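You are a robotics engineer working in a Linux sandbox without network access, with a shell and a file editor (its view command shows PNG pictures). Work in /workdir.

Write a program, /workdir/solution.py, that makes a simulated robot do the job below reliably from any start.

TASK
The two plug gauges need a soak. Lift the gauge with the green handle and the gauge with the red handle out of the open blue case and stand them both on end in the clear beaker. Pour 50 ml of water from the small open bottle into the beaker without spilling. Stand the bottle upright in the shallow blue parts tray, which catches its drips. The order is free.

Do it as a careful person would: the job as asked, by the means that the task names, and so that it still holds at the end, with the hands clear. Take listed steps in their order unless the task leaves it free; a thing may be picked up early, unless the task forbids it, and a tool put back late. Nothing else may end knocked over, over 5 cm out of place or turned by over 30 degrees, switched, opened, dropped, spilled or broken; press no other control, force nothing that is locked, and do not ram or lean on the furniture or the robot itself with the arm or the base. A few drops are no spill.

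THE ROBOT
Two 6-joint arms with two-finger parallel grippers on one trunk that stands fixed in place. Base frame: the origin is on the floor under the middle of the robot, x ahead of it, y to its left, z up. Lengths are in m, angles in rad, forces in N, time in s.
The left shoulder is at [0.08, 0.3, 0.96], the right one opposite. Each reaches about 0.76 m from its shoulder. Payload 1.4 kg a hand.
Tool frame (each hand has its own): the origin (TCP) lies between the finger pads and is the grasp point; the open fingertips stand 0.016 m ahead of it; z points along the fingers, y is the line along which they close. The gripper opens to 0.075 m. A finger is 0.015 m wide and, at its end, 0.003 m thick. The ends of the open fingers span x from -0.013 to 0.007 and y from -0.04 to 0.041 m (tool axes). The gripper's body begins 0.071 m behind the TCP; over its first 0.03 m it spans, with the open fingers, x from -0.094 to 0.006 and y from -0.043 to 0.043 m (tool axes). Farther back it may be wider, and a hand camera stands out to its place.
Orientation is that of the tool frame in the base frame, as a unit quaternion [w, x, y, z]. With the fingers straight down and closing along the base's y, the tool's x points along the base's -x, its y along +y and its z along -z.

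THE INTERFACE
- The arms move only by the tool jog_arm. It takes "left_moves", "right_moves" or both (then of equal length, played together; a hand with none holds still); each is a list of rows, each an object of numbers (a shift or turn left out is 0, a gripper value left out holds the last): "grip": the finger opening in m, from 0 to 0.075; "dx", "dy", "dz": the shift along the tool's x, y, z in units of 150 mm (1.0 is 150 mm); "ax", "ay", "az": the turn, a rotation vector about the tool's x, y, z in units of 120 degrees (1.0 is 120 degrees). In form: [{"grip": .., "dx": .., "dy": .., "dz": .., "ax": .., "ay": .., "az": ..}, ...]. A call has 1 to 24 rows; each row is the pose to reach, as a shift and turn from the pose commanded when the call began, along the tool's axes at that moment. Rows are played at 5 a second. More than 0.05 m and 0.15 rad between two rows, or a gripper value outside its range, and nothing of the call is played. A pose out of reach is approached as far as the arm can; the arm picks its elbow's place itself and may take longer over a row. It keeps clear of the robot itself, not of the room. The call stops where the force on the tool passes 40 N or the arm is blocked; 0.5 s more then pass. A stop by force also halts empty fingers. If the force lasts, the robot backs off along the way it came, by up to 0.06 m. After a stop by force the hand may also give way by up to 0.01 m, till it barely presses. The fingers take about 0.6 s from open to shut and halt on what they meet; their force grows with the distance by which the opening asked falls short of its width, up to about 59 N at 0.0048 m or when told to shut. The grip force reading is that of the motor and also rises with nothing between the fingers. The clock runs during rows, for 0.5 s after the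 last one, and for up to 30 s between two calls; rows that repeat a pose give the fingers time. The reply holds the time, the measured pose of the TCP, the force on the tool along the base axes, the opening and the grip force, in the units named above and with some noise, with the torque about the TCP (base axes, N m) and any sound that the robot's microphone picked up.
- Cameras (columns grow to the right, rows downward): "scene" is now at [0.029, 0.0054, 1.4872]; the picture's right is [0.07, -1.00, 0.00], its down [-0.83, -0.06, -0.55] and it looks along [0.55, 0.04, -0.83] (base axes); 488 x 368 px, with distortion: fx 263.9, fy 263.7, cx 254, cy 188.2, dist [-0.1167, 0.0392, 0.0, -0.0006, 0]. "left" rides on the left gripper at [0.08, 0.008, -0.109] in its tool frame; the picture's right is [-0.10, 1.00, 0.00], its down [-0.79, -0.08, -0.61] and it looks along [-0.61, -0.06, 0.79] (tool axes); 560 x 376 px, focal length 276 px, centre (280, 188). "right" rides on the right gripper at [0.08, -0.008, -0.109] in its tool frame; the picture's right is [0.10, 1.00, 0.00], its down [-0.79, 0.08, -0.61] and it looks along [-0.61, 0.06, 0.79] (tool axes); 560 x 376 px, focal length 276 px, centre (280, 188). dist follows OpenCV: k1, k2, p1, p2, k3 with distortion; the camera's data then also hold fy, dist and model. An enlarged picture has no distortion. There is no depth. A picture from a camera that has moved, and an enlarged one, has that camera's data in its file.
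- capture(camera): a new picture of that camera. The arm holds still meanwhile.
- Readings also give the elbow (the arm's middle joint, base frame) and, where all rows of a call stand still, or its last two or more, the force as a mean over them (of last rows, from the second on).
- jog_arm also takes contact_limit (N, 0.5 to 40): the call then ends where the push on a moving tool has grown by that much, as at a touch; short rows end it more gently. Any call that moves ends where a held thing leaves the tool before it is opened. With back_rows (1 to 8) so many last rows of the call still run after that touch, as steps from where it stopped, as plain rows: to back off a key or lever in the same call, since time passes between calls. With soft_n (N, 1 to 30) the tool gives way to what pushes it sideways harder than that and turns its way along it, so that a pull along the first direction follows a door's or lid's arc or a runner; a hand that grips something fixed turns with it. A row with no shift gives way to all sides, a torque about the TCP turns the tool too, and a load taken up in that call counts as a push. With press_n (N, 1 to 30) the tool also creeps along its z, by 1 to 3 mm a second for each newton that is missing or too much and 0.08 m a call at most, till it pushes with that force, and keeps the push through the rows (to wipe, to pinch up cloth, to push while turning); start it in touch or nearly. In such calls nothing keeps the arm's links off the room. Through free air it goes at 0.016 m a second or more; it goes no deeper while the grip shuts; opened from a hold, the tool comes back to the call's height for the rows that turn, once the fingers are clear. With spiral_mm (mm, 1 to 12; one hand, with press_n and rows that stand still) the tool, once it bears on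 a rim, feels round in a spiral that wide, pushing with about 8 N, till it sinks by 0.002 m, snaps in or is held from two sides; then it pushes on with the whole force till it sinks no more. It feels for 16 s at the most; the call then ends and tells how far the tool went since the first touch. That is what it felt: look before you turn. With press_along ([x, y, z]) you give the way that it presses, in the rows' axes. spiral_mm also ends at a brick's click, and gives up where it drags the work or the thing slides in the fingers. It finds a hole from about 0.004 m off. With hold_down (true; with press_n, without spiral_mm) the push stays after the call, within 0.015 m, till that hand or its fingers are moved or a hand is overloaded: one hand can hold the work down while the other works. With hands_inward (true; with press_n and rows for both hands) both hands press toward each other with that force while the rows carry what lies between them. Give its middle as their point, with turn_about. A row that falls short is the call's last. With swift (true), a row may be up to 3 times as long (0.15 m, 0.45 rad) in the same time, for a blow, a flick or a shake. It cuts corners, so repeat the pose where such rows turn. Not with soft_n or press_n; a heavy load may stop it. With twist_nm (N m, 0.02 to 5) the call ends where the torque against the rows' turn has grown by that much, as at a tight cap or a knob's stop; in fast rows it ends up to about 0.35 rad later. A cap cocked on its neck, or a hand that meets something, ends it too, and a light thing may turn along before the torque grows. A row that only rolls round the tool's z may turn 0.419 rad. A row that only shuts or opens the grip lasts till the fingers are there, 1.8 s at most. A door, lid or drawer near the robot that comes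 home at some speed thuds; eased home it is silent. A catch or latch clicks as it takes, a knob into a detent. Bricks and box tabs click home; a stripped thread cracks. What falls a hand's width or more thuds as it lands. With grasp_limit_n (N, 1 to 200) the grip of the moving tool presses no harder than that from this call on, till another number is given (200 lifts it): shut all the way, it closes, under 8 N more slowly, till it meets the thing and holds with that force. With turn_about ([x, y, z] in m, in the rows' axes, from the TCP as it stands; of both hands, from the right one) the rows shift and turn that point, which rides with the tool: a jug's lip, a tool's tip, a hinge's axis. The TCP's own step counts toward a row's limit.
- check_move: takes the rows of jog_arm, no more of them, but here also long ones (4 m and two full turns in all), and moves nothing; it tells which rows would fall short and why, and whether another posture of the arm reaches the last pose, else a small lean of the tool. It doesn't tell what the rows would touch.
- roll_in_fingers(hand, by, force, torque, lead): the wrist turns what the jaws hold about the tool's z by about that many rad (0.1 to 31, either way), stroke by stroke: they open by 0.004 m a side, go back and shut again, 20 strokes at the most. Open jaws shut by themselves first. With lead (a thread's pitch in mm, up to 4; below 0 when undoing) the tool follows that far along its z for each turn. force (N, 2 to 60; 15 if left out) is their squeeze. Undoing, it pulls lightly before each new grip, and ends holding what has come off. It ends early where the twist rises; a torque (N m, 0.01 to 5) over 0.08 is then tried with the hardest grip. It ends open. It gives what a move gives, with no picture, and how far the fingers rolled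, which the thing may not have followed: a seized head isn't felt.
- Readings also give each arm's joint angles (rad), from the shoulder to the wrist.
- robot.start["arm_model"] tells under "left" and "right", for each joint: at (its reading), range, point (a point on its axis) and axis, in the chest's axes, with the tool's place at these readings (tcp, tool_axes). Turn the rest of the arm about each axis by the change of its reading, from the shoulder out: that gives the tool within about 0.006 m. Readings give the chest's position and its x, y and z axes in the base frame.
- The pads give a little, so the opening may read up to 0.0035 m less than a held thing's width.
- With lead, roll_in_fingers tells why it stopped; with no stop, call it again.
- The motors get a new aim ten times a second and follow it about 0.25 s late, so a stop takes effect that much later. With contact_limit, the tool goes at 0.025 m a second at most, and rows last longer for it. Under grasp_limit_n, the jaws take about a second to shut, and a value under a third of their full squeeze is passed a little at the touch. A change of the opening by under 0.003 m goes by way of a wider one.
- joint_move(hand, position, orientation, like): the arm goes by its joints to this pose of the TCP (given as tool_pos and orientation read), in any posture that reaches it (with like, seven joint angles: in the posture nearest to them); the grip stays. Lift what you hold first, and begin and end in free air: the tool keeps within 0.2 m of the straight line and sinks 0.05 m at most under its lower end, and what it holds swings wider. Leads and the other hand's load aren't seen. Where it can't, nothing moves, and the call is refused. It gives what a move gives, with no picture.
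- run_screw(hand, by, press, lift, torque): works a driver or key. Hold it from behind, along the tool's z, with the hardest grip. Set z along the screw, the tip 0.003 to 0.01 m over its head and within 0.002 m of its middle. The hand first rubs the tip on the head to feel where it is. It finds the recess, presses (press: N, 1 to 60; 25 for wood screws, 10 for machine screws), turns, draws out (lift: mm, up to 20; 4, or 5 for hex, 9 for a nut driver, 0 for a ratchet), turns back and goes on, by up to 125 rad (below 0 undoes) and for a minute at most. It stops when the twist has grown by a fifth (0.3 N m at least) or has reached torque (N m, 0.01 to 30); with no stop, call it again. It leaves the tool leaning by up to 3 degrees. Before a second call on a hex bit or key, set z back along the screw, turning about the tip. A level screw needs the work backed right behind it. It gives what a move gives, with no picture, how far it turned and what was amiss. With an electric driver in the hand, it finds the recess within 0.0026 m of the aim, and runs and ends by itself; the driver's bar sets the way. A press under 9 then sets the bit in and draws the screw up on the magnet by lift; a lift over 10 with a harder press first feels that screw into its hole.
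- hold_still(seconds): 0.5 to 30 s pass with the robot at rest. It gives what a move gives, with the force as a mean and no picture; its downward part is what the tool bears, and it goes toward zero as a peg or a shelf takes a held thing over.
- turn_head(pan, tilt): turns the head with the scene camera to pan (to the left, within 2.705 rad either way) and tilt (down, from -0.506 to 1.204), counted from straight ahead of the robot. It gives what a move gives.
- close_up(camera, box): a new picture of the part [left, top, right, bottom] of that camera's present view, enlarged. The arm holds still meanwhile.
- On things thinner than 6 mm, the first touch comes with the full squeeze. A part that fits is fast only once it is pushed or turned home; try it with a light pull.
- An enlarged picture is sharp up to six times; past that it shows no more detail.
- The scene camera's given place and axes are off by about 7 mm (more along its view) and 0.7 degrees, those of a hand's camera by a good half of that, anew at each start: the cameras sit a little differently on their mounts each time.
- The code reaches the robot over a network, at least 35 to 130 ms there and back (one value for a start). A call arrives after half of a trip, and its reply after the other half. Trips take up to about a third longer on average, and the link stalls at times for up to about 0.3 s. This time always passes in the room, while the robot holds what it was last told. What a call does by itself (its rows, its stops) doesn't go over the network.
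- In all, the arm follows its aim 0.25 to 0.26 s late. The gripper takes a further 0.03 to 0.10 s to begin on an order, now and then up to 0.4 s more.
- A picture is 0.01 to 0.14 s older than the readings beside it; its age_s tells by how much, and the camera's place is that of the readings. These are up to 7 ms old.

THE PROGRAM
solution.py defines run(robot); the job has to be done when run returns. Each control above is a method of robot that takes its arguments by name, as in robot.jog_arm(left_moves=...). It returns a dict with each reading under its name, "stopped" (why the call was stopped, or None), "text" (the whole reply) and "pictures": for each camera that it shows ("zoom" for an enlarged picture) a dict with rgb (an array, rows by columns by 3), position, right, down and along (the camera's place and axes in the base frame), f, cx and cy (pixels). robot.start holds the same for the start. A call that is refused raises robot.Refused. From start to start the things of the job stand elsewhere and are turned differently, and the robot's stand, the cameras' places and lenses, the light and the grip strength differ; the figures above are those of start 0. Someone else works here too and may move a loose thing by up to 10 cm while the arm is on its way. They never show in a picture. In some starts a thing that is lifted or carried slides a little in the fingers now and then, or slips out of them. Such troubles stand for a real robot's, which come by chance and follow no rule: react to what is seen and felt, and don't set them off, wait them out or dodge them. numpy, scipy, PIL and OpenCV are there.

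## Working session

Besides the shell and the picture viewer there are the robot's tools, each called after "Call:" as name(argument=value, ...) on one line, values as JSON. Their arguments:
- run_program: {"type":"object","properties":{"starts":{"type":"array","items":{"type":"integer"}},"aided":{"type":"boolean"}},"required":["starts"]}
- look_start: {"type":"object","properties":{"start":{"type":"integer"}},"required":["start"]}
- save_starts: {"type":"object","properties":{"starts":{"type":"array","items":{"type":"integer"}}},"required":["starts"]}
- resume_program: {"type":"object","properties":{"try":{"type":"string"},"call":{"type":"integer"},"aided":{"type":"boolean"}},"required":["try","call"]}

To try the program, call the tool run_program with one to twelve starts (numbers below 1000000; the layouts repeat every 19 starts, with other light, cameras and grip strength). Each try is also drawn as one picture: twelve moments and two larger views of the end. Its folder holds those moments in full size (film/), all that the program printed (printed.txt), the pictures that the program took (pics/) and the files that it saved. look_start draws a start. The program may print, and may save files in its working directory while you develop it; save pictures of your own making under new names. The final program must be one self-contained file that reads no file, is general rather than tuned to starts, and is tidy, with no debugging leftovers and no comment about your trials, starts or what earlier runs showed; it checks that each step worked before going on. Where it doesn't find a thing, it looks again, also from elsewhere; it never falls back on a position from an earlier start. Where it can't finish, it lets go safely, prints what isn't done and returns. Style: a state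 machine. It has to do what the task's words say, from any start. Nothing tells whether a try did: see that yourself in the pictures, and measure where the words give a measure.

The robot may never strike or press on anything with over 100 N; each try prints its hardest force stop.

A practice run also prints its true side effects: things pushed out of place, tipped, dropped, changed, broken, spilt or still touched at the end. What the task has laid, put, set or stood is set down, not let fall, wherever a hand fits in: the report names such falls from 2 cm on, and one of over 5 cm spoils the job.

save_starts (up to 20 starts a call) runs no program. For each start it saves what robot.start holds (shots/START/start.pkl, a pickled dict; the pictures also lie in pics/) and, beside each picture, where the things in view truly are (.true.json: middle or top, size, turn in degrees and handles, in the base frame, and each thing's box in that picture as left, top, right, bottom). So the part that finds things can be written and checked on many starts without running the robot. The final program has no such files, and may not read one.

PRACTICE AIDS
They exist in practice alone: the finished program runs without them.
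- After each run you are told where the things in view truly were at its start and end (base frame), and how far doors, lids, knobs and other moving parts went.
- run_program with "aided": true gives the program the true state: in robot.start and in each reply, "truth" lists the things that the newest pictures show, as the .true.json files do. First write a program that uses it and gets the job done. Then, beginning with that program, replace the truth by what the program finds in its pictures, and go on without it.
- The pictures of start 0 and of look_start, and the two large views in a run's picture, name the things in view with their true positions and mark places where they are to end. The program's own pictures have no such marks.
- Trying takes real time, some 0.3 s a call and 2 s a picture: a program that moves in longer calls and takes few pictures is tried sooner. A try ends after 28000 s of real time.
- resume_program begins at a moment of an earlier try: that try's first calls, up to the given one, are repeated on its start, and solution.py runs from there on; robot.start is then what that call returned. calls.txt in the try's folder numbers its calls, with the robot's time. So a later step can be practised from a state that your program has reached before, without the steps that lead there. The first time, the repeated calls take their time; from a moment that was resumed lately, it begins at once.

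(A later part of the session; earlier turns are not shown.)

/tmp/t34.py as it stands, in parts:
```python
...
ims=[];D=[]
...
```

```bash
cd /workdir; sed -n 1,449p src/p1_core.py
```

```text
"""Soak two plug gauges: pour 50 ml into the beaker, stand the bottle in the tray, stand the gauges in the beaker.

The left hand works the bottle and the right hand the gauges. The head camera finds things roughly and reads the
water level; each hand's own camera guides that hand, because the arms are soft and their readings are a little off.
Lengths are in m; angles are in rad, except headings, pitches and slants, which are in degrees.
"""
import itertools
import math
from collections import Counter, namedtuple

import cv2
import numpy as np
from scipy import ndimage
from scipy.optimize import least_squares
from scipy.spatial.transform import Rotation
from scipy.special import ndtr

# Sizes of the workplace and its things.
BENCH_Z = 0.88
BEAKER_RADIUS, BEAKER_BORE, BEAKER_HEIGHT, BEAKER_FLOOR = 0.036, 0.033, 0.095, 0.003
BOTTLE_RADIUS, BOTTLE_HEIGHT, MOUTH_RADIUS = 0.0245, 0.14, 0.011
TRAY_SIZE, TRAY_FLOOR = (0.15, 0.11, 0.018), 0.004
CASE_SIZE, CASE_WALL, CASE_FLOOR, LID_OPEN = (0.13, 0.164, 0.028), 0.005, 0.0035, 105
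LID_SIZE, LABEL_SPAN = (0.012, 0.164, 0.132), (0.051, 0.090)
FOOT_RING, RIM = (0.0219, 0.0265, 0.001), (0.0337, 0.0354, 0.094)  # inner radius, outer radius, height
SPOUT_LENGTH, SPOUT_ARC = 0.0035, 29
CASE_WALLS = [((x, 0, 0.014), (CASE_WALL, 0.164, 0.028)) for x in (-0.0625, 0.0625)]
CASE_WALLS += [((0, y, 0.014), (0.13, CASE_WALL, 0.028)) for y in (-0.0795, 0.0795)]
CASE_CATCH = (-0.072, 0.02, 0.023), (0.02, 0.02, 0.046)  # middle and size, like the walls
WATER_INDEX = 1.333
WORK_AREA, GAUGE_AREA = ((0.28, 0.74), (-0.5, 0.55)), ((0.28, 0.74), (-0.8, 0.55))
CONTROLS_Y = 0.49  # the belt's controls stand on the bench somewhere left of this
GAUGE_LENGTH, HANDLE_LENGTH, HANDLE_FLATS, HANDLE_RADIUS, STEEL_RADIUS = 0.08, 0.054, 0.013, 0.0072, 0.005

# The gripper in its tool frame: rows of (z, x of the finger's slanted edge, finger thickness).
FINGER = np.array([(0.016, -0.003, 0.003), (0.004, -0.014, 0.005), (-0.0085, -0.0255, 0.007), (-0.029, -0.046, 0.012),
                   (-0.041, -0.060, 0.016), (-0.047, -0.077, 0.018), (-0.053, -0.094, 0.020), (-0.095, -0.094, 0.022)])
FINGERTIP, FINGER_BACK, TIP_ROUNDING = np.array([FINGER[0, 1], 0, FINGER[0, 0]]), 0.0065, 0.0045
HAND_CAMERA = np.array([0.08, 0.0, -0.109])
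WIDE_OPEN = 0.075
UP = np.array([0.0, 0.0, 1.0])


class Setback(Exception):
    """A step did not work out."""


# A picture that makes no sense may also end a step with a numerical error.
MISHAPS = (Setback, ArithmeticError, LookupError, ValueError, cv2.error)


# ---------------------------------------------------------------------------------------------------------- geometry

Pose = namedtuple("Pose", "p R")
ORIGIN = NO_ERROR = Pose(np.zeros(3), np.eye(3))


def unit(v):
    return np.asarray(v, float) / np.linalg.norm(v)


def turn(vector):
    return cv2.Rodrigues(np.asarray(vector, float))[0]


def turn_vector(matrix):
    return Rotation.from_matrix(matrix).as_rotvec()


def turn_about(axis, degrees):
    return turn(unit(axis) * math.radians(degrees))


def turn_between(a, b):
    """The least rotation that takes direction a to direction b."""
    axis = np.cross(unit(a), unit(b))
    return turn(axis / max(np.linalg.norm(axis), 1e-9) * math.atan2(np.linalg.norm(axis), unit(a) @ unit(b)))


def level(degrees):
    """The level unit vector of a heading."""
    return np.array([math.cos(math.radians(degrees)), math.sin(math.radians(degrees)), 0.0])


def heading_of(v):
    return math.degrees(math.atan2(v[1], v[0]))


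def flat_distance(a, b):
    return math.hypot(a[0] - b[0], a[1] - b[1])


def pointing(heading, pitch):
    """Tool axes with the fingers along a heading, pitched down, and the hand camera underneath."""
    side = level(heading + 90)
    z = turn_about(side, pitch) @ level(heading)
    return np.column_stack([np.cross(side, z), side, z])


def shifted(pose, shift):
    return Pose(pose.p + shift, pose.R)


def placed(points, pose):
    return np.asarray(points) @ pose.R.T + pose.p


def relative(points, pose):
    return (np.asarray(points) - pose.p) @ pose.R


def composed(frame, pose):
    return Pose(placed(pose.p, frame), frame.R @ pose.R)


def seen_from(frame, pose):
    return Pose(relative(pose.p, frame), frame.R.T @ pose.R)


def angle_between(a, b):
    return math.degrees(math.acos(np.clip(unit(a) @ unit(b), -1, 1)))


def circle(radius, z=0.0, count=36):
    a = np.linspace(0, 2 * math.pi, count, endpoint=False)
    return np.column_stack([radius * np.cos(a), radius * np.sin(a), np.full(count, z)])


def gripper_points(gap, across=3):
    """Points on the fingers, the body, the wrist and the hand camera, in the tool frame."""
    points = []
    for z in np.linspace(FINGER[0, 0], FINGER[-1, 0], 24):
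        edge, thick = (np.interp(-z, -FINGER[:, 0], FINGER[:, k]) for k in (1, 2))
        points += itertools.product(np.linspace(FINGER_BACK, edge, 5), np.linspace(-1, 1, across) * (gap / 2 + thick), [z])
    points += itertools.product(np.linspace(FINGER_BACK, -0.094, 5), (-0.043, 0.043), (-0.071, -0.101))
    for z in np.linspace(-0.1, -0.2, 5):
        points += list(circle(0.034, z, 10) + [-0.044, 0, 0])
    points += itertools.product((0.03, 0.055, 0.08, 0.108), (-0.022, 0.022), (-0.105, -0.135))
    return np.array(points)


def depth_out(beyond):
    """The distance from a body, negative inside it, given how far a point lies beyond each of its square faces."""
    return np.linalg.norm(np.maximum(beyond, 0), axis=-1) + np.minimum(beyond.max(axis=-1), 0)


class Obstacles:
    """Upright cylinders and boxes that a hand has to keep clear of."""

    def __init__(self):
        self.cylinders, self.boxes = [], []

    def add_cylinder(self, foot, radius, height):
        self.cylinders.append((foot, radius, height))

    def add_box(self, pose, size):
        self.boxes.append((pose, np.array(size) / 2))

    def distances(self, points):
        """The distance of each point from the nearest obstacle, negative inside one."""
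        beyond = [np.stack([np.linalg.norm((points - foot)[..., :2], axis=-1) - radius, points[..., 2] - foot[2] - height], -1)
                  for foot, radius, height in self.cylinders]
        beyond += [np.abs(relative(points, pose)) - half for pose, half in self.boxes]
        return np.min([depth_out(d) for d in beyond], axis=0)

    def clearance(self, points):
        return self.distances(points).min()


# -------------------------------------------------------------------------------------------------------------- arms

JOINTS = [0, 1, 3, 4, 5, 6]


class Kinematics:
    """Forward and inverse kinematics of one arm, from the robot's own arm model."""

    MARGIN = np.array([0.05, 0.05, 0.2, 0.05, 0.1, 0.05])
    AMPLE = np.array([0.15, 0.15, 0.85, 0.15, 0.3, 0.15])
    EXACT = 2e-4

    def __init__(self, model, chest):
        self.zero = np.array(model["at"])[JOINTS]
        self.axes = np.array([unit(model["axis"][j]) for j in JOINTS])
        self.points = np.array(model["point"])[JOINTS] + chest
        self.low, self.high = np.array(model["range"])[JOINTS].T
        self.tool = Pose(np.array(model["tcp"]) + chest, Rotation.from_matrix(np.array(model["tool_axes"]).T).as_matrix())

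    def chain(self, q):
        R, t, axes, points = np.eye(3), np.zeros(3), [], []
        for axis, point, angle in zip(self.axes, self.points, q - self.zero):
            axes.append(R @ axis)
            points.append(R @ point + t)
            step = turn(axis * angle)
            t, R = t + R @ (point - step @ point), R @ step
        return Pose(R @ self.tool.p + t, R @ self.tool.R), np.array(axes), np.array(points)

    def pose(self, q):
        return self.chain(q)[0]

    def descend(self, goal, q):
        """From a posture toward a pose. Returns how far the pose is still missed, and the posture."""
        low, high, best = self.low + self.MARGIN, self.high - self.MARGIN, (math.inf, q)
        for _ in range(40):
            pose, axes, points = self.chain(q)
            error = np.r_[goal.p - pose.p, 0.2 * cv2.Rodrigues(goal.R @ pose.R.T)[0].ravel()]
            miss, last = np.linalg.norm(error), best[0]
            best = (miss, q) if miss < last else best
            if miss < self.EXACT or abs(miss - last) < 1e-5:
                break
            jacobian = np.r_[np.cross(axes, pose.p - points).T, 0.2 * axes.T]
            for _ in range(2):
                step = jacobian.T @ np.linalg.solve(jacobian @ jacobian.T + (1e-5 + 0.02 * miss) * np.eye(6), error)
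                jacobian[:, ((q <= low) & (step < 0)) | ((q >= high) & (step > 0))] = 0
            q = np.clip(q + step / max(1, np.abs(step).max() / 0.5), low, high)
        return best

    def steer(self, point, q):
        """A posture changed in its shoulder and elbow alone, so that the tool comes to a point."""
        for _ in range(4):
            pose, axes, points = self.chain(q)
            jacobian = np.cross(axes, pose.p - points).T * [1, 1, 1, 0, 0, 0]
            step = jacobian.T @ np.linalg.solve(jacobian @ jacobian.T + 1e-4 * np.eye(3), point - pose.p)
            q = np.clip(q + step, self.low + self.MARGIN, self.high - self.MARGIN)
        return q

    def solve(self, goal, near=None, within=EXACT):
        """Joint angles for a pose, continuing from `near` if given; None if it is out of reach."""
        seeds = [near] if near is not None else [np.array([0, 0.4, 1.6, 0.5, 1.57, roll]) for roll in (0, 1.5, -1.5)]
        return next((q for miss, q in (self.descend(goal, seed) for seed in seeds) if miss < within), None)

    def ease(self, *poses):
        """How far the joints stay from their ends over some neighbouring poses: 1 is ample, below 0 is out of reach."""
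        q, least = None, 1.0
        for pose in poses:
            q = self.solve(pose, q)
            if q is None:
                return -1.0
            least = min(least, *(np.minimum(q - self.low, self.high - q) - self.MARGIN) / (self.AMPLE - self.MARGIN))
        return least


class Link:
    """The robot, with its newest readings."""

    def __init__(self, robot):
        self.robot, self.readings = robot, robot.start

    def call(self, name, **arguments):
        try:
            reply = getattr(self.robot, name)(**arguments)
        except self.robot.Refused as refusal:
            raise Setback(f"{name} was refused: {refusal}") from refusal
        if "left_tool_pos" in reply:
            self.readings = reply
        return reply

    def wait(self, seconds):
        self.call("hold_still", seconds=seconds)


class Arm:
    """One arm. It keeps track of the commanded pose and leads each soft joint by its friction and its load."""

    FRICTION = np.array([0.003, 0.010, 0.010, 0.008, 0.006, 0.004])
    MOST_TRIM = 0.045
    RAISE = np.array([0, -1.0, -0.5, 0.3, 0, 0])

    def __init__(self, link, side):
        self.link, self.side = link, side
        self.kinematics = Kinematics(link.robot.start["arm_model"][side], np.array(link.robot.start["chest position"]))
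        self.base = self.kinematics.points[0]
        self.camera = Camera(link, side, self)
        self.error = NO_ERROR
        self.resume()

    def resume(self):
        """Take up from where the arm stands."""
        self.aim, self.goal_q = self.read_pose, self.q
        self.trim, self.way = np.zeros(6), np.zeros(6)

    def reading(self, name):
        return self.link.readings[f"{self.side}_{name}"]

    def corrected(self, pose):
        """Where the tool truly is at a reading, as far as `error` is known."""
        return Pose(pose.p + self.error.p, self.error.R @ pose.R)

    def as_read(self, pose):
        return Pose(pose.p - self.error.p, self.error.R.T @ pose.R)

    @property
    def read_pose(self):
        w, x, y, z = self.reading("orientation")
        return Pose(np.array(self.reading("tool_pos")), Rotation.from_quat([x, y, z, w]).as_matrix())

    @property
    def pose(self):
        return self.corrected(self.read_pose)

    @property
    def goal(self):
        return self.corrected(self.kinematics.pose(self.goal_q))

    @property
    def q(self):
        return np.array(self.reading("joint angles"))[JOINTS]

    @property
    def gap(self):
        return self.reading("finger_gap")

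    def bearing(self, point):
        return heading_of(point - self.base)

    def ease(self, *poses):
        return self.kinematics.ease(*map(self.as_read, poses))

    def limbs(self, q):
        """Points round the upper arm and round the forearm in a posture."""
        shoulder, elbow, wrist = self.kinematics.chain(q)[2][1:4]
        return [np.concatenate([end + circle(radius, 0, 12) @ turn_between(UP, b - a).T for end in (a, b)])
                for a, b, radius in ((shoulder, elbow, 0.05), (elbow, wrist, 0.04))]

    def learn_error(self, point, way, true_point, true_way):
        """Correct the readings, by which a point and a direction that are tied to the tool seem to be elsewhere."""
        swing, tool = turn_between(way, true_way), self.pose.p
        self.error = Pose(self.error.p + true_point + swing @ (tool - point) - tool, swing @ self.error.R)

    def play(self, postures, grip=None):
        """Send joint postures as rows, one row each."""
        kin = self.kinematics
        for first in range(0, len(postures), 24):
            rows = []
            for q in postures[first:first + 24]:
                self.way = np.clip(self.way + (q - self.goal_q) / 0.003, -1, 1)
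                self.goal_q = q
                aim = kin.pose(np.clip(q + self.FRICTION * self.way + self.trim, kin.low + 0.02, kin.high - 0.02))
                move = np.r_[relative(aim.p, self.aim) / 0.15, turn_vector(self.aim.R.T @ aim.R) / math.radians(120)]
                rows.append(dict(zip(("dx", "dy", "dz", "ax", "ay", "az"), move.tolist())))
                if grip is not None:
                    rows[-1]["grip"] = grip
            try:
                reply = self.link.call("jog_arm", **{f"{self.side}_moves": rows})
                if reply["stopped"] or "out of reach" in reply["text"]:
                    raise Setback(f"the {self.side} arm stopped short: {reply['stopped'] or 'out of reach'}")
            except Setback:
                self.resume()
                raise
            self.aim = aim

    def move(self, *poses, step=0.025, swing=0.08, grip=None):
        """Go through the poses in straight lines, by at most `step` and `swing` a row."""
        start, q, postures = self.goal, self.goal_q, []
        for end in poses:
            rotation = turn_vector(start.R.T @ end.R)
            count = math.ceil(max(np.linalg.norm(end.p - start.p) / step, np.linalg.norm(rotation) / swing, 1))
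            for part in np.arange(1, count + 1) / count:
                pose = Pose(start.p + (end.p - start.p) * part, start.R @ turn(rotation * part))
                q = self.kinematics.solve(self.as_read(pose), q, within=0.01)
                if q is None:
                    raise Setback(f"a pose is out of the {self.side} arm's reach")
                postures.append(q)
            start = end
        self.play(postures, grip)

    def arcs(self, end):
        """Ever higher swings by the joints to a posture."""
        kin, share = self.kinematics, np.linspace(0, 1, 120)
        for height in (0, 0.1, 0.2, 0.35, 0.5):
            way = self.goal_q + np.outer(share, end - self.goal_q) + np.outer(np.sin(math.pi * share), height * self.RAISE)
            yield np.clip(way, kin.low + kin.MARGIN, kin.high - kin.MARGIN)

    def low_ways(self, end, turn_first):
        """Ever higher ways to a posture on which the tool keeps over the straight line and turns at one end of it."""
        kin, share = self.kinematics, np.linspace(0, 1, 120)
        start, goal = kin.pose(self.goal_q).p, kin.pose(end).p
        shift, twist = ((0.6, 1), (0, 0.7)) if turn_first else ((0, 0.35), (0.3, 1))
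        swing = self.goal_q + np.outer(np.interp(share, twist, (0, 1)), end - self.goal_q)
        for slope, hump in ((1, 0), (0.85, 0), (0.7, 0.012), (0.6, 0.025), (0.4, 0.04)):
            climb = (0, slope) if goal[2] > start[2] else (1 - slope, 1)
            points = np.column_stack([np.interp(share, *axis) for axis in zip((shift, shift, climb), zip(start, goal))])
            points[:, 2] += np.interp(share, (0, 0.08, 0.85, 1), (0, hump, hump, 0))
            yield [kin.steer(point, q) for point, q in zip(points, swing)]

    def travel(self, goal, obstacles, load=(), grip=None, turn_first=False):
        """Go by the joints to a pose, as high as the obstacles call for. A load goes slowly, low and straight if it can."""
        kin = self.kinematics
        end = kin.solve(self.as_read(goal))
        if end is None:
            raise Setback(f"a pose is out of the {self.side} arm's reach")
        body, tried = np.array([*gripper_points(max(self.gap, grip or 0)), *load]), []
        ways, step, leeway = self.arcs(end), 0.03, 0
        if len(load):
            ways, step, leeway = itertools.chain(self.low_ways(end, turn_first), ways), 0.02, 0.012
        for way in ways:
            poses = [kin.pose(q) for q in (*way[::4], end)]
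            room = np.array([obstacles.clearance(placed(body, pose) + leeway * UP) for pose in poses])
            wanted = [room[k] + 0.15 * np.linalg.norm([pose.p - poses[k].p for pose in poses], axis=1) for k in (0, -1)]
            tried.append(((room - np.min(wanted, axis=0).clip(max=0.035)).min(), way))
            if tried[-1][0] > -0.004:
                break
        way = max(tried, key=lambda option: option[0])[1]
        poses = [kin.pose(q) for q in way]
        rows = np.cumsum([0] + [max(np.linalg.norm(b.p - a.p) / step, np.linalg.norm(turn_vector(a.R.T @ b.R)) / 0.1)
                                for a, b in zip(poses, poses[1:])])
        self.play([way[min(np.searchsorted(rows, row), len(way) - 1)]
                   for row in np.linspace(0, rows[-1], math.ceil(rows[-1]) + 2)[1:]], grip)

    def rise(self, z):
        """Go straight up to a height, or as far as the arm reaches."""
        start = self.goal
        for lift in np.arange(z - start.p[2], 0.005, -0.02):
            if self.kinematics.solve(self.as_read(shifted(start, lift * UP)), self.goal_q) is not None:
                return self.move(shifted(start, lift * UP))

    def settle(self, within=0.002):
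        """Trim the joints till the tool stands at its goal. Only for use in free air."""
        for _ in range(3):
            goal, pose = self.goal, self.pose
            if np.linalg.norm(goal.p - pose.p) < within and np.linalg.norm(turn_vector(goal.R.T @ pose.R)) < 8 * within:
                return
            short = self.goal_q - self.q
            short[np.abs(short) < 0.002] = 0
            self.trim = np.clip(self.trim + short, -self.MOST_TRIM, self.MOST_TRIM)
            self.way = np.where(short == 0, self.way, np.sign(short))
            self.play([self.goal_q])

    def creep(self, *poses):
        """Go slowly through the poses; each leg makes up for the lag that the leg before it ended with."""
        for pose in poses:
            self.move(shifted(pose, np.clip(self.goal.p - self.pose.p, -0.015, 0.015)), step=0.005)

    def lower_till_touch(self, depth, step=0.003):
        """Feel down by at most `depth`; the tool has touched where it stops following. Returns whether it has."""
        heights, lag = [self.pose.p[2]] * 2, self.pose.p[2] - self.goal.p[2]
        for _ in range(math.ceil(depth / step)):
            self.move(shifted(self.goal, -step * UP), step=step)
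            heights.append(self.pose.p[2])
            behind = heights[-1] - self.goal.p[2] - lag
            if behind > 0.014 or behind > 0.0065 and heights[-3] - heights[-1] < 0.7 * step:
                return True
        return False

    def set_gap(self, gap):
        self.link.call("jog_arm", **{f"{self.side}_moves": [{"grip": gap}]})

    def squeeze(self, force):
        self.link.call("jog_arm", **{f"{self.side}_moves": [{"grip": 0}] * 3}, grasp_limit_n=force)
```

```bash
cd /workdir; sed -n 1,110p src/p4_plan.py; ls runs | tail -14; cat src/dev.py
```

```text
# ------------------------------------------------------------------------------------------------------------- plans

BOTTLE = np.concatenate([circle(radius, z, 12) for radius, z in
                         [(BOTTLE_RADIUS, z) for z in np.linspace(0, 0.1, 9)] + [(0.019, 0.112), (0.014, 0.123), (0.012, 0.14)]])
CARRY_Z, GAUGE_CARRY_Z, LYING_Z = BENCH_Z + 0.125, BENCH_Z + 0.072, BENCH_Z + HANDLE_FLATS / 2
HOVER, HIGH_HOVER, GRIP_HEIGHT = 0.035, 0.053, 0.083
BOTTLE_GAP, SEARCH_GAP, PICK_GAP, RELEASE_GAP = 0.047, 0.045, 0.029, 0.019
LEAST_BOTTLE_GAP, LEAST_GAP = 0.043, 0.008  # below these the fingers are off the bottle's body, and empty
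DROPS = (0.009, 0.013, 0.016, 0.019)  # heights over the floor at which a gauge may be let go, if the fingers need room


class Layout:
    """Where the things stand on the bench; None for one that is not there."""

    def __init__(self):
        self.case = self.tray = self.bottle = self.beaker = None

    def obstacles(self, *without):
        found = Obstacles()
        if "bench" not in without:
            found.add_box(standing((1.3, 0), z=BENCH_Z - 0.1), (2, 3, 0.2))
        edge = max([CONTROLS_Y] + [pose.p[1] + 0.08 for pose in vars(self).values() if pose is not None])
        found.add_box(standing((1.3, edge + 0.5)), (2, 1, 0.22))
        if self.case is not None:
            found.add_box(composed(self.case, CASE_LID), LID_SIZE)
            for middle, size in (*CASE_WALLS, CASE_CATCH):
                found.add_box(composed(self.case, Pose(np.array(middle), np.eye(3))), size)
        if self.tray is not None and "tray" not in without:
            found.add_box(shifted(self.tray, TRAY_SIZE[2] / 2 * UP), TRAY_SIZE)
        if self.bottle is not None and "bottle" not in without:
            found.add_cylinder(self.bottle.p, BOTTLE_RADIUS, BOTTLE_HEIGHT)
        if self.beaker is not None and "beaker" not in without:
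            found.add_cylinder(self.beaker.p, BEAKER_RADIUS + 0.002, BEAKER_HEIGHT)
        return found

    def marks(self):
        """For each thing, points round a part that shows it well, and by how many pixels it may shift unheeded."""
        parts = {"case": (corners(CASE_SIZE, CASE_BOX), 3), "tray": (TRAY, 2), "beaker": (circle(0.032), 0),
                 "bottle": (np.r_[circle(0.028, 0.045), circle(0.028, 0.095)], 2)}
        return {name: (placed(parts[name][0], pose), parts[name][1]) for name, pose in vars(self).items() if pose is not None}

    def bottle_in_tray(self):
        room = np.array(TRAY_SIZE[:2]) / 2 - BOTTLE_RADIUS
        return self.bottle is not None and (np.abs(relative(self.bottle.p, self.tray)[:2]) < room).all()

    def support_z(self, point):
        """The height of what a thing at this place lies on."""
        for thing, size, floor in ((self.case, CASE_SIZE, CASE_FLOOR), (self.tray, TRAY_SIZE, TRAY_FLOOR)):
            if thing is not None and (np.abs(relative(point, thing)[:2]) < np.array(size[:2]) / 2).all():
                return BENCH_Z + floor
        return BENCH_Z


def least_room(obstacles, body, *poses):
    return obstacles.clearance(np.concatenate([placed(body, pose) for pose in poses]))


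def best_reachable(arm, options, worth=0.01):
    """The best plan of options (score, poses, plan), where ample reach is `worth` so much; None if none is in reach."""
    best, best_score = None, -math.inf
    for score, poses, plan in sorted(options, key=lambda option: -option[0]):
        if score <= best_score:
            break
        ease = arm.ease(*poses)
        if ease > 0.05 and score - worth * (1 - ease) > best_score:
            best, best_score = plan, score - worth * (1 - ease)
    return best


def sight_room(eye, target, points):
    """How far a body stays from a line of sight; negative if it is in the way."""
    across = (points - eye) @ turn_between(UP, target - eye)[:, :2]
    return -cv2.pointPolygonTest(cv2.convexHull(1000 * across.astype(np.float32)), (0, 0), True) / 1000


def plan_bottle_grip(arm, layout):
    """Poses to see the bottle from above, to see it from close by, and to grip it."""
    obstacles, body, options = layout.obstacles("bottle"), gripper_points(WIDE_OPEN), []
    for pitch, swing in itertools.product((20, 24, 28, 33, 38), range(-70, 71, 10)):
        heading = arm.bearing(layout.bottle.p) + swing
        R, back = pointing(heading, pitch), -level(heading)
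        grip = Pose(layout.bottle.p + GRIP_HEIGHT * UP - 0.002 * R[:, 2], R)
        near = shifted(grip, 0.06 * back + 0.012 * UP)
        high = Pose(grip.p + 0.11 * back + 0.12 * UP, pointing(heading, pitch + 22))
        room = least_room(obstacles, body, near, shifted(grip, 0.03 * back), grip)
        if room > 0.004:
            score = min(room, 0.022) - 1e-4 * abs(swing) - 9e-4 * pitch
            options.append((score, (high, near, grip, shifted(grip, 0.14 * UP)), (high, near, grip)))
    return best_reachable(arm, options)


def upright_axes(axis, heading):
    """Tool axes along a heading in which a direction of the tool frame points up."""
    R = pointing(heading, 30)
    return turn_between(R @ axis, UP) @ R


def bottle_at(held, foot, heading):
    R = upright_axes(held.R[:, 2], heading)
    return Pose(foot - R @ held.p, R)


def plan_bottle_stand(arm, layout, held, place, eye):
    """The heading to set the bottle down with, so that the hand hides little of the place."""
    obstacles, body, options = layout.obstacles(), gripper_points(WIDE_OPEN), []
    for heading in arm.bearing(place) + np.arange(-70, 71, 10):
        down = bottle_at(held, place, heading)
        high, away = shifted(down, (CARRY_Z - place[2]) * UP), shifted(down, 0.02 * UP - 0.055 * level(heading))
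034_start59
034_start64
035_start100
035_start101
035_start102
035_start103
035_start104
035_start105
035_start106
035_start107
035_start108
035_start109
035_start111
035_start99


# ---- development only
import pickle, time, traceback, functools
np.set_printoptions(precision=4,suppress=True,linewidth=200)
SHOTS=[]; TR={}; LOG=open('log.txt','w'); JOB=[None]
mm=lambda v:np.round(np.array(v,float)*1000,1)
def note(*a): print(f'[{len(SHOTS)} {JOB[0].link.readings["t"]:.0f}s]',*a,file=LOG,flush=True)
_call=Link.call
def call(self,name,**k):
    r=_call(self,name,**k)
    for t in r.get('truth',[]): TR[t['name']]=t
    if name in('capture','close_up'):
        pic=dict(list(r['pictures'].values())[0]); pic['rgb']=cv2.imencode('.png',pic['rgb'][...,::-1])[1].tobytes()
        j=JOB[0]; arm={'left':j.left,'right':j.right}.get(k['camera'])
        SHOTS.append(dict(tag=STATE[0],cam=k['camera'],zoom=name=='close_up',pic=pic,truth={t['name']:t for t in r.get('truth',[])},read={a:b for a,b in self.readings.items() if a not in('pictures','truth','text','arm_model')},
            rerr=tuple(j.right.error),misfit=arm and arm.camera.misfit.copy(),error=arm and tuple(arm.error),hb=j.held_bottle and tuple(j.held_bottle),hg=j.held_gauge and tuple(j.held_gauge),ml=j.ml,colour=j.colour,lay={a:b and tuple(b) for a,b in vars(j.layout).items()}))
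    elif 'sound' in r['text'].lower() and name!='x':
        note('SOUND',[l for l in r['text'].split('\n') if 'sound' in l.lower()])
    return r
Link.call=call
STATE=['']
def wrap(owner,name,after):
    f=getattr(owner,name) if owner else globals()[name]
    @functools.wraps(f)
    def g(*a,**k):
        r=f(*a,**k)
        try:
            t=after(r,*a,**k)
            if t is not None: note(name,t)
        except Exception as e: note(name,'note failed',repr(e))
        return r
    setattr(owner,name,g) if owner else globals().__setitem__(name,g)
def state(name):
    f=getattr(Job,name)
    def g(self):
        STATE[0]=name; note('==',name,self.task)
        try: return f(self)
        except Setback as e: note('SETBACK',e); raise
    setattr(Job,name,g)
for n in 'get_ready survey recover finish grip_bottle tip_bottle pour right_bottle stand_bottle put_bottle_back post_watch carry_gauge aim_gauge grip_anew seek_gauge grip_gauge lay_gauge stand_gauge'.split(): state(n)
def hp(R): return f"{heading_of(R[:,2]):.0f}/{-math.degrees(math.asin(R[2,2])):.0f}"
def tc(n): return np.array(TR[n]['centre']) if n in TR else np.full(3,np.nan)
def scene_off(): return np.r_[(JOB[0].layout.beaker.p-axis())[:2],0]
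def axis(): return tc('sample beaker')-0.002*level(TR['sample beaker']['yaw']+180) if 'sample beaker' in TR else np.full(3,np.nan)
def tr(n): t=TR.get(n); return t and f"true tilt {t['tilt']} z {t['foot_top_z']} at {mm(tc(n)-axis())[:2]}"
wrap(None,'fit_fingertips',lambda r,v,gap,tool:f'{r and mm(relative(r.p,tool))}')
wrap(None,'fit_rim',lambda r,*a:f'{r.pose.p[:2]} {r.share:.2f}' if r.share<0.6 else None)
wrap(None,'fit_standing_bottle',lambda r,*a:f'{r.pose.p[:2]} {r.share:.2f}' if r.share<0.55 else None)
wrap(None,'fit_near_bottle',lambda r,v,g,w:f'{r and mm(placed(.07*UP,r)-placed(.07*UP,g))} {r and r.R[:,2]}')
wrap(None,'fit_held_bottle',lambda r,v,g,sl:f'{mm((placed(.07*UP,r.pose)-placed(.07*UP,g))@JOB[0].left.pose.R)} {angle_between(r.pose.R[:,2],g.R[:,2]):.1f}deg {r.share:.2f} est-true {mm(placed(.07*UP,r.pose)-tc("small water bottle")-scene_off())} tilt {angle_between(r.pose.R[:,2],UP):.1f} {tr("small water bottle")}')
wrap(None,'fit_near_foot',lambda r,v,g:f'{r.share:.2f} el {90-angle_between(v.pose.p-g.p,g.R[:,2]):.0f}')
wrap(None,'fit_near_rim',lambda r,v,g:f'{r.share:.2f} el {90-angle_between(v.pose.p-placed(RIM[2]*UP,r.pose),r.pose.R[:,2]):.0f} rim off {mm(placed(RIM[2]*UP,r.pose)-placed(RIM[2]*UP,g))}')
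wrap(None,'plan_watch',lambda r,*a:r and hp(r.R))
SH=[]
wrap(None,'spot_held_gauge',lambda r,*a:SH.append(round(r.share,2)))
wrap(None,'cross_sights',lambda r,*a:f'shares {SH[-2:]} discord {mm(r[2])} lean {np.degrees(r[1][:2]).round(1)}')
wrap(Job,'sight_gauge',lambda r,j,w:f'{hp(j.right.pose.R)} by {mm(r)} error {mm(j.right.error.p)} {np.degrees(turn_vector(j.right.error.R)).round(1)} est-true {held_err(j.right)}')
wrap(Arm,'creep',lambda r,a,*p:f'off {mm(a.pose.p-p[-1].p)} lag {mm(a.pose.p-a.goal.p)} elbow {a.q[2]:.2f}')
def held_err(a):
    j=JOB[0]
    if a is j.right and j.held_gauge: return mm(placed([.013,0,0],composed(a.pose,j.held_gauge))-tc(j.colour+" plug gauge")-scene_off())
wrap(Arm,'learn_error',lambda r,a,*x:None if a.side=='right' else f'{mm(a.error.p)} {np.degrees(turn_vector(a.error.R)).round(1)} scene off {mm(scene_off())}')
wrap(None,'fit_foot_ring',lambda r,v,g:f'{mm(r.pose.p-JOB[0].layout.beaker.p)[:2]} {r.share:.2f} ml before {JOB[0].ml:.1f}'+(f' tilt {angle_between(composed(JOB[0].left.pose,JOB[0].held_bottle).R[:,2],UP):.1f}' if JOB[0].held_bottle else ''))
wrap(None,'plan_pour',lambda r,*a:r and f'{r.toward} {r.skew} {mm(r.lifts)} stream {mm(r.stream_room())}')
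wrap(None,'plan_bottle_grip',lambda r,*a:r and hp(r[2].R))
def stand_note(r,a,lay,h,st,*x):
    if STATE[0]=='seek_gauge': return
    if r is None: return 'None'
    d=r.way_down[-1]; P=placed(np.r_[gripper_points(.019)[gripper_points(.019)[:,2]>-.06],placed(GAUGE,h)],d)
    return f'{hp(d.R)} {hp(r.middle.R)[-3:]} {hp(r.high.R)[-3:]} score {mm(r.score)} room {mm(room_in_beaker(P-lay.beaker.p))} {[float(mm(room_from_gauge(o,P))) for o in st]} foot {mm((placed(GAUGE_FOOT,composed(d,h))-lay.beaker.p)@turn_about(UP,heading_of(d.R[:,2])))} lean {angle_between(d.R@h.R[:,0],-UP):.0f}'
wrap(None,'plan_gauge_stand',stand_note)
wrap(None,'plan_slant',lambda r,*a:r)
wrap(None,'plan_pick',lambda r,*a:r and STATE[0]=='grip_gauge' and f'{tuple(r.style)} {r[1:]}' or None)
wrap(None,'likeness',lambda r,*a:f'{r:.2f}' if r<0.75 else None)
wrap(None,'find_resting_gauge',lambda r,v,c,lay,m:r and f'{c} in case {mm(relative(r.p,lay.case))} {heading_of(r.R[:,0]):.0f} pitch {pitch_of(r):.0f} est-true {mm(placed([.013,0,0],r)-tc(c+" plug gauge")-scene_off())}' or 'None')
wrap(None,'fit_near_gauge',lambda r,v,c,g,w:f'{r and mm(r.p-g.p)} {r and round(heading_of(r.R[:,0]),1)}')
wrap(None,'fit_held_gauge',lambda r,v,c,g:f'{mm((r.pose.p-g.p)@g.R)} {angle_between(r.pose.R[:,0],g.R[:,0]):.1f}deg {r.share:.2f} end {mm(relative(placed([-.027,0,0],r.pose),JOB[0].right.pose))} slant {math.degrees(math.asin(r.pose.R[:,0]@JOB[0].right.pose.R[:,2])):.0f} est-true {mm(placed([.013,0,0],r.pose)-tc(c+" plug gauge")-scene_off())} lean {angle_between(r.pose.R[:,0],-UP):.0f} {tr(c+" plug gauge")}')
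wrap(None,'find_standing_gauge',lambda r,v,c,b,f,l:r and f'{c} foot {mm(placed(GAUGE_FOOT,r)-b.p)} top {mm(placed([-.027,0,0],r)-b.p)} lean {angle_between(r.R[:,0],-UP):.0f} est-true {mm(placed([.013,0,0],r)-tc(c+" plug gauge")-scene_off())} {tr(c+" plug gauge")}')
ZS=[]
_play=Arm.play
def play(self,*a,**k):
    _play(self,*a,**k); ZS.append(self.pose.p[2])
Arm.play=play
_ltt=Arm.lower_till_touch
def ltt(self,*a,**k):
    ZS[:]=[self.pose.p[2]]; lag=self.pose.p[2]-self.goal.p[2]; r=_ltt(self,*a,**k)
    note('lower_till_touch',f'{r} at {self.pose.p} lag {mm(lag)} pressing {mm(self.pose.p-self.goal.p)} steps {mm(-np.diff(ZS))}'); return r
Arm.lower_till_touch=ltt
wrap(Arm,'set_gap',lambda r,a,*x,**k:f'{a.side} {a.gap} short {mm(a.pose.p-a.goal.p)} beaker {axis()[:2]}')
wrap(Arm,'squeeze',lambda r,a,*x,**k:f'{a.side} {a.gap} short {mm(a.pose.p-a.goal.p)}')
wrap(Job,'inspect_beaker',lambda r,j:f'ml {j.ml:.1f} '+' '.join(f'{n} {p and p.p[:2].round(3)}' for n,p in vars(j.layout).items()))
def run(robot):
    j=JOB[0]=Job(robot)
    for t in robot.start.get('truth',[]): TR[t['name']]=t
    try:
        DEV(j); j.run()
    except Exception: traceback.print_exc(file=LOG); print('CRASH'); 
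    finally: pickle.dump(SHOTS,open('shots.pkl','wb')); LOG.flush()
def DEV(j): pass
```

```bash
cd /workdir; ls runs/035_start100/pics | tr '\n' ' '; echo; tail -60 runs/035_start100/calls.txt | cut -c1-160; ls runs/035_start100 runs/035_start100/film; sed -n 270,409p src/p3_find.py
```

```text
000_left.json 000_left.png 000_right.json 000_right.png 000_scene.json 000_scene.png 003_left.json 003_left.png 005_left.json 005_left.png 009_right.json 009_right.png 011_right.json 011_right.png 016_scene.json 016_scene.png 017_zoom.json 017_zoom.png 018_zoom.json 018_zoom.png 020_zoom.json 020_zoom.png 022_scene.json 022_scene.png 023_left.json 023_left.png 025_left.json 025_left.png 030_left.json 030_left.png 035_scene.json 035_scene.png 036_left.json 036_left.png 039_left.json 039_left.png 041_zoom.json 041_zoom.png 042_left.json 042_left.png 045_scene.json 045_scene.png 046_zoom.json 046_zoom.png 047_left.json 047_left.png 050_zoom.json 050_zoom.png 051_left.json 051_left.png 055_zoom.json 055_zoom.png 056_left.json 056_left.png 060_zoom.json 060_zoom.png 061_left.json 061_left.png 064_zoom.json 064_zoom.png 065_left.json 065_left.png 069_zoom.json 069_zoom.png 070_left.json 070_left.png 074_zoom.json 074_zoom.png 076_zoom.json 076_zoom.png 078_zoom.json 078_zoom.png 079_left.json 079_left.png 083_zoom.json 083_zoom.png 085_zoom.json 085_zoom.png 087_zoom.json 087_zoom.png 089_zoom.json 089_zoom.png 092_zoom.json 092_zoom.png 094_zoom.json 094_zoom.png 095_left.json 095_left.png 099_zoom.json 099_zoom.png 101_zoom.json 101_zoom.png 103_zoom.json 103_zoom.png 105_zoom.json 105_zoom.png 108_zoom.json 108_zoom.png 110_zoom.json 110_zoom.png 111_left.json 111_left.png 114_zoom.json 114_zoom.png 117_zoom.json 117_zoom.png 119_zoom.json 119_zoom.png 121_zoom.json 121_zoom.png 123_zoom.json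 123_zoom.png 125_zoom.json 125_zoom.png 126_left.json 126_left.png 130_zoom.json 130_zoom.png 132_zoom.json 132_zoom.png 135_zoom.json 135_zoom.png 137_zoom.json 137_zoom.png 139_zoom.json 139_zoom.png 141_zoom.json 141_zoom.png 145_scene.json 145_scene.png 146_zoom.json 146_zoom.png 148_zoom.json 148_zoom.png 152_left.json 152_left.png 153_scene.json 153_scene.png 155_left.json 155_left.png 156_scene.json 156_scene.png 168_scene.json 168_scene.png 174_scene.json 174_scene.png 175_zoom.json 175_zoom.png 176_zoom.json 176_zoom.png 177_zoom.json 177_zoom.png 178_scene.json 178_scene.png 179_zoom.json 179_zoom.png 180_zoom.json 180_zoom.png 182_scene.json 182_scene.png 184_right.json 184_right.png 188_right.json 188_right.png 200_right.json 200_right.png 205_right.json 205_right.png 206_scene.json 206_scene.png 221_right.json 221_right.png 234_right.json 234_right.png 236_scene.json 236_scene.png 237_left.json 237_left.png 238_zoom.json 238_zoom.png 239_zoom.json 239_zoom.png 240_left.json 240_left.png 241_zoom.json 241_zoom.png 242_zoom.json 242_zoom.png 246_right.json 246_right.png 247_scene.json 247_scene.png 248_zoom.json 248_zoom.png 249_zoom.json 249_zoom.png 252_right.json 252_right.png 253_scene.json 253_scene.png 254_zoom.json 254_zoom.png 255_zoom.json 255_zoom.png 258_scene.json 258_scene.png 259_zoom.json 259_zoom.png 260_zoom.json 260_zoom.png 271_scene.json 271_scene.png 272_zoom.json 272_zoom.png 273_zoom.json 273_zoom.png 274_zoom.json 274_zoom.png 275_scene.json 275_scene.png 276_zoom.json 276_zoom.png 278_scene.json 278_scene.png 281_right.json 281_right.png 284_right.json 284_right.png 293_right.json 293_right.png 298_right.json 298_right.png 299_scene.json 299_scene.png 314_right.json 314_right.png 318_right.json 318_right.png 329_right.json 329_right.png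 332_scene.json 332_scene.png 333_left.json 333_left.png 334_zoom.json 334_zoom.png 335_zoom.json 335_zoom.png 336_left.json 336_left.png 337_zoom.json 337_zoom.png 338_zoom.json 338_zoom.png 342_right.json 342_right.png 343_scene.json 343_scene.png 344_zoom.json 344_zoom.png 345_zoom.json 345_zoom.png 348_scene.json 348_scene.png 349_zoom.json 349_zoom.png 350_zoom.json 350_zoom.png 361_scene.json 361_scene.png 362_zoom.json 362_zoom.png 363_zoom.json 363_zoom.png 364_zoom.json 364_zoom.png 
275 346.9 s jog_arm
276 347.9 s jog_arm
277 348.9 s jog_arm
278 349.9 s jog_arm
279 350.9 s jog_arm
280 351.7 s jog_arm
281 352.6 s jog_arm
282 353.8 s jog_arm
283 359.6 s jog_arm
284 362.1 s jog_arm
285 362.9 s jog_arm
286 363.0 s capture
287 364.1 s jog_arm
288 364.8 s jog_arm
289 365.6 s jog_arm
290 365.7 s capture
291 366.8 s jog_arm
292 367.8 s jog_arm
293 368.8 s jog_arm
294 369.7 s jog_arm
295 370.7 s jog_arm
296 371.7 s jog_arm
297 372.7 s jog_arm
298 373.7 s jog_arm
299 375.3 s jog_arm
300 376.6 s jog_arm
301 376.7 s capture
302 382.0 s jog_arm
303 382.1 s capture
304 382.3 s capture
305 382.4 s close_up
306 382.8 s close_up
307 383.0 s capture
308 383.1 s close_up
309 383.2 s close_up
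310 384.8 s jog_arm
311 390.4 s jog_arm
312 395.2 s jog_arm
313 395.3 s capture
314 395.7 s capture
315 396.0 s close_up
316 396.1 s close_up
317 399.3 s jog_arm
318 400.7 s jog_arm
319 400.8 s capture
320 401.1 s close_up
321 401.1 s close_up
322 403.9 s jog_arm
323 405.1 s jog_arm
324 406.3 s jog_arm
325 407.6 s jog_arm
326 408.7 s hold_still
327 412.3 s jog_arm
328 416.9 s jog_arm
329 422.4 s jog_arm
330 423.6 s jog_arm
331 423.7 s capture
332 426.5 s close_up
333 428.1 s close_up
334 428.4 s close_up
runs/035_start100:
calls.txt
film
film.png
pics
printed.txt
solution.py

runs/035_start100/film:
00_0s.png
01_34s.png
02_74s.png
03_101s.png
04_144s.png
05_168s.png
06_213s.png
07_276s.png
08_339s.png
09_382s.png
10_401s.png
11_428s.png

def refit_rim(view, guess):
    """The beaker as its rim shows it from afar, from a close guess."""
    outline = rim_outline(RIM[1] - RIM[0])
    pose, share = fit_outline(view, -view.shade(), outline, guess, (0.008, 0.008, 0.008, 0, 0, 0.3), (7, 4, 3), 0.12)
    return Fit(at_bench_height(view, pose, RIM[2]), share)


def fit_rim(view, guess):
    place = fit_outline(view, -view.shade(), band_outline(RIM), guess, (0.01, 0.01, 0, 0, 0, 0), (14, 7), 0.12).pose.p
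    return best_fit(refit_rim(view, standing(place, yaw)) for yaw in range(0, 360, 30))


def refraction(view, beaker):
    """How far the beaker's foot ring seems to shift, away from the camera, for each ml of water."""
    sight = unit(beaker.p - view.pose.p)
    sine = math.hypot(*sight[:2])
    slope = math.tan(math.asin(sine)) - math.tan(math.asin(sine / WATER_INDEX))
    return unit(sight * [1, 1, 0]) * slope * 1e-6 / (math.pi * BEAKER_BORE ** 2)


def fit_foot_ring(view, guess):
    """The foot ring as it seems to lie, without its near side, which water may hide."""
    return fit_outline(view, -view.shade(), band_outline(FOOT_RING, 125), guess, (0.004, 0.004, 0, 0, 0, 0), (9, 5, 3, 3), 0.08)


def spot_near_beaker(view, guess, band, widest, degrees):
    """The guess swung about a hand's camera, by some degrees at most, till a band of the beaker meets the picture's."""
    angles = np.radians(np.linspace(-degrees, degrees, 111))
    swings = Rotation.from_rotvec([view.pose.R @ (a, b, 0) for a in angles for b in angles]).as_matrix()
    eye = view.pose.p
    scores = ring_scores(view, band, lambda points: eye + (placed(points, guess) - eye) @ swings.transpose(0, 2, 1), widest)
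    swing = swings[np.argmax(scores)]
    return Pose(eye + swing @ (guess.p - eye), swing @ guess.R)


def fit_near_rim(view, guess):
    """The beaker in the view of a hand that looks at its mouth from the side."""
    dark = view.dark_lines(0.003 / view.pixel_size(guess.p))
    return fit_outline(view, dark, rim_outline(0.0008), guess, (0.015, 0.015, 0.015, 0.04, 0.04, 0.2), (20, 10, 6, 4, 4), 0.1)


def fit_near_foot(view, guess):
    """The dry beaker in a hand's view. Seen flatly through the glass, its foot ring seems a little smaller."""
    scale = min(1 - 0.0026 * (angle_between(view.pose.p - guess.p, guess.R[:, 2]) - 43), 1)
    outline = band_outline(np.multiply(FOOT_RING, scale))
    return fit_outline(view, -view.shade(1.0), outline, guess, (0.015, 0.015, 0.015, 0.05, 0.05, 0), (10, 6, 4, 4), 0.08)


def fit_near_gauge(view, colour, guess, within):
    """A lying gauge in a hand's view, where its handle shows within some distance of the guess."""
    paint, size, fits = view.paint(colour), view.pixel_size(guess.p), []
    for patch in blobs(paint > 0.5, 3):
        middle, length, width, yaw = flat_box(view, patch, guess.p[2])
        if 2e-4 < len(patch) * size ** 2 < 2e-3 and flat_distance(middle, guess.p) < within:
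            yaw += 180 * (level(yaw) @ guess.R[:, 0] < 0)
            pose = aimed_at(view, Pose(guess.p, pitched(yaw, pitch_of(guess))), np.zeros(3), patch)
            fits.append(fit_outline(view, paint, silhouette(HANDLE), pose, (0.015, 0.015, 0.015, 0.2, 0.04, 0.1), (14, 8, 4, 3)))
    return best_of(fits, 0.6)


def fit_fingertips(views, gaps, tool):
    """The tool's pose as the fingertips show it in two views that differ only in the gap."""
    tips = [np.array([(x, side * (gap / 2 + y), z - TIP_ROUNDING) for z, edge, thick in FINGER[:4]
                      for x in (edge, FINGER_BACK) for y in (0, thick)]) for side in (-1, 1) for gap in gaps]

    def outline(view, pose):
        marks = silhouette(*tips)(view, pose)
        return marks[marks[:, 2] > -0.02]
    change = views[0].shade() - views[1].shade()
    change = np.abs(change - np.median(change))
    guesses = [shifted(tool, tool.R @ (x, y, 0)) for x in (-0.006, 0, 0.006) for y in (-0.005, 0, 0.005)]
    return best_of((fit_outline(views[0], change, outline, guess, (0.005, 0.005, 0.005, 0, 0, 0), (10, 6, 3, 2), 0.15)
                    for guess in guesses), 0.4)


def fit_held_gauge(view, colour, guess):
    paint = view.paint(colour)
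    return best_fit(fit_outline(view, paint, silhouette(HANDLE), shifted(guess, slid * guess.R[:, 0]),
                                (0.006, 0, 0.001, 0, 0.02, 0), (16, 8, 4, 3)) for slid in (0, 0.008, -0.008))


def lower_handle(view, pose):
    marks = silhouette(HANDLE)(view, pose)
    return marks[marks[:, 0] > -0.008]


def spot_held_gauge(bare, view, colour, guess, within):
    """Fit a held gauge in the view of a camera that stands still; the fit says nothing about its distance.

    The gauge shows as a change from the bare view: a coloured handle that ends in lighter steel.
    """
    rays = view.rays(np.dstack(np.meshgrid(*map(np.arange, view.size))))
    before = np.dstack([bare.sample(channel, view.pose.p + rays) for channel in cv2.split(bare.rgb)])
    change = cv2.GaussianBlur(np.log((view.rgb + 8) / (before + 8)), (0, 0), 1.2)
    change = np.minimum(np.abs(change - np.median(change, axis=(0, 1))).max(axis=2) / 0.3, 1)
    joint, down = placed(GAUGE_JOINT, guess), guess.R[:, 0]
    side, sight = unit(np.cross(down, joint - view.pose.p)), turn_between(UP, joint - view.pose.p)
    shifts = np.array(list(itertools.product(np.arange(-within, within, 0.0008), repeat=2))) @ sight[:, :2].T

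    def mean(image, alongs, besides):
        points = [joint + along * down + beside * side for along, beside in itertools.product(alongs, besides)]
        return view.sample(image, shifts[:, None] + points).mean(axis=1)

    handle, steel = (np.linspace(-0.02, -0.004, 4), (-0.005, 0, 0.005)), (np.linspace(0.009, 0.027, 5), (-0.003, 0, 0.003))
    around = (handle[0], (-0.0095, 0.0095)), (steel[0], (-0.0075, 0.0075)), ((0.035, 0.039), steel[1])
    paint, shade = view.paint(colour), view.shade(1.2)
    scores = mean(change, *handle) + mean(change, *steel) - 2 * np.mean([mean(change, *part) for part in around], axis=0)
    scores += mean(paint, *handle) - mean(paint, *steel) + np.clip(mean(shade, *steel) - mean(shade, *handle), 0, 0.7)
    guess = shifted(guess, shifts[np.argmax(scores)])
    return fit_outline(view, paint * change, lower_handle, guess, (0.004, 0.004, 0.004, 0, 0.07, 0.07), (10, 6, 4, 3))


def cross_sights(views, gauges):
    """The place of a gauge's joint and its direction, from its poses in two views, and how far the views disagree."""
    rays = [unit(placed(GAUGE_JOINT, gauge) - view.pose.p) for view, gauge in zip(views, gauges)]
    across = [np.eye(3) - np.outer(ray, ray) for ray in rays]
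    joint = np.linalg.solve(sum(across), sum(part @ view.pose.p for part, view in zip(across, views)))
    way = unit(np.cross(*(np.cross(ray, gauge.R[:, 0]) for ray, gauge in zip(rays, gauges))))
    return joint, way * np.sign(-way[2]), 2 * np.linalg.norm(across[0] @ (joint - views[0].pose.p))


def find_standing_gauge(view, colour, beaker, likely_foot, least):
    """The pose of a gauge that stands in the beaker, upright or leaning on the wall, if `least` of its handle shows."""
    paint = cv2.GaussianBlur(view.paint(colour), (0, 0), 0.003 / view.pixel_size(beaker.p))
    feet = np.concatenate([circle(r, BEAKER_FLOOR + 0.001, 1 + int(r / 0.0003)) for r in np.arange(0, 0.029, 0.002)])
    wall = circle(BEAKER_BORE - HANDLE_RADIUS, 0, 48)
    leaning = np.repeat(feet[::3], len(wall), axis=0)
    feet, tops = np.r_[feet, leaning], np.r_[feet, np.tile(wall, (len(feet[::3]), 1))]
    tops[:, 2] = feet[:, 2] + np.sqrt(GAUGE_LENGTH ** 2 - ((tops - feet)[:, :2] ** 2).sum(axis=1))
    down = (feet - tops) / GAUGE_LENGTH
    on, off = (view.sample(paint, beaker.p + tops[:, None] + down[:, None] * np.array(marks)[:, None]).mean(axis=1)
               for marks in (np.linspace(0.002, HANDLE_LENGTH - 0.002, 8), [-0.011, HANDLE_LENGTH + 0.011]))
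    shown = on - 0.4 * off
    slid = np.hypot(*(feet + tops)[:, :2].T) + 0.005  # a leaning gauge's foot tends to slide to the opposite wall
    odds = np.where(down[:, 2] < -0.9999, 0.015 - np.hypot(*(feet - likely_foot)[:, :2].T), -slid / 2)
    best = np.argmax(shown + 4 * odds)
    if shown[best] < least:
        return None
    return Pose(beaker.p + tops[best] + down[best] * HANDLE_LENGTH / 2, turn_between([1, 0, 0], down[best]))
```

```bash
cd /workdir; for s in 102 106 107; do echo $s; ls runs/035_start$s/pics | grep png | tail -62 | tr '\n' ' '; echo; done; cat > /tmp/m1.py <<'E'
import sys,cv2,numpy as np,glob
cols=int(sys.argv[1]); ims=[]
for a in sys.argv[2:]:
    run,idx=a.split(':')
    for i in idx.split(','):
        f=glob.glob(f'/workdir/runs/{run}/pics/{int(i):03d}_*.png')[0]
        im=cv2.imread(f); s=min(400/im.shape[1],400/im.shape[0]); im=cv2.resize(im,None,fx=s,fy=s,interpolation=cv2.INTER_AREA)
        t=np.zeros((400,400,3),np.uint8); t[:im.shape[0],:im.shape[1]]=im
        cv2.putText(t,f'{run[-3:]} {i}',(4,16),0,0.55,(0,255,255),2); ims.append(t)
while len(ims)%cols: ims.append(np.zeros_like(ims[0]))
cv2.imwrite('/workdir/view/a.png',np.vstack([np.hstack(ims[i:i+cols]) for i in range(0,len(ims),cols)]))
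E
python /tmp/m1.py 4 035_start100:252,259,260,274,342,349,350,364
```

```text
102
197_right.png 198_scene.png 215_right.png 228_right.png 231_scene.png 232_left.png 233_zoom.png 234_zoom.png 235_left.png 236_zoom.png 237_zoom.png 241_right.png 243_scene.png 244_zoom.png 245_zoom.png 248_right.png 249_scene.png 250_zoom.png 251_zoom.png 254_scene.png 255_zoom.png 256_zoom.png 267_scene.png 268_zoom.png 269_zoom.png 270_zoom.png 271_scene.png 272_zoom.png 274_scene.png 279_right.png 284_right.png 294_right.png 298_right.png 299_scene.png 317_right.png 328_right.png 331_scene.png 332_left.png 333_zoom.png 334_zoom.png 335_left.png 336_zoom.png 337_zoom.png 341_right.png 342_scene.png 343_zoom.png 344_zoom.png 347_right.png 348_scene.png 349_zoom.png 350_zoom.png 353_right.png 354_scene.png 355_zoom.png 356_zoom.png 359_scene.png 360_zoom.png 361_zoom.png 372_scene.png 373_zoom.png 374_zoom.png 375_zoom.png 
106
262_zoom.png 263_zoom.png 264_zoom.png 265_scene.png 266_zoom.png 268_scene.png 271_right.png 273_right.png 282_right.png 289_scene.png 290_zoom.png 291_zoom.png 292_zoom.png 293_scene.png 294_zoom.png 297_scene.png 299_right.png 301_right.png 315_right.png 319_right.png 320_scene.png 331_scene.png 332_zoom.png 333_zoom.png 334_zoom.png 335_scene.png 336_zoom.png 338_scene.png 340_right.png 342_right.png 359_scene.png 360_zoom.png 361_zoom.png 362_zoom.png 363_scene.png 364_zoom.png 366_scene.png 369_right.png 371_right.png 383_right.png 386_scene.png 387_left.png 388_zoom.png 389_zoom.png 390_left.png 391_zoom.png 392_zoom.png 396_right.png 397_scene.png 398_zoom.png 399_zoom.png 402_right.png 403_scene.png 404_zoom.png 405_zoom.png 408_scene.png 409_zoom.png 410_zoom.png 419_scene.png 420_zoom.png 421_zoom.png 422_zoom.png 
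107
245_zoom.png 246_zoom.png 250_right.png 251_scene.png 252_zoom.png 253_zoom.png 256_right.png 257_scene.png 258_zoom.png 259_zoom.png 262_scene.png 263_zoom.png 264_zoom.png 275_scene.png 276_zoom.png 277_zoom.png 278_zoom.png 279_scene.png 280_zoom.png 282_scene.png 285_right.png 288_right.png 302_right.png 308_scene.png 309_zoom.png 310_zoom.png 311_zoom.png 312_scene.png 313_zoom.png 315_scene.png 317_right.png 330_right.png 335_right.png 336_scene.png 350_scene.png 351_zoom.png 352_zoom.png 353_zoom.png 354_scene.png 355_zoom.png 357_scene.png 359_right.png 361_right.png 372_right.png 374_scene.png 375_left.png 376_zoom.png 377_zoom.png 378_left.png 379_zoom.png 380_zoom.png 384_right.png 385_scene.png 386_zoom.png 387_zoom.png 390_scene.png 391_zoom.png 392_zoom.png 402_scene.png 403_zoom.png 404_zoom.png 405_zoom.png 
```

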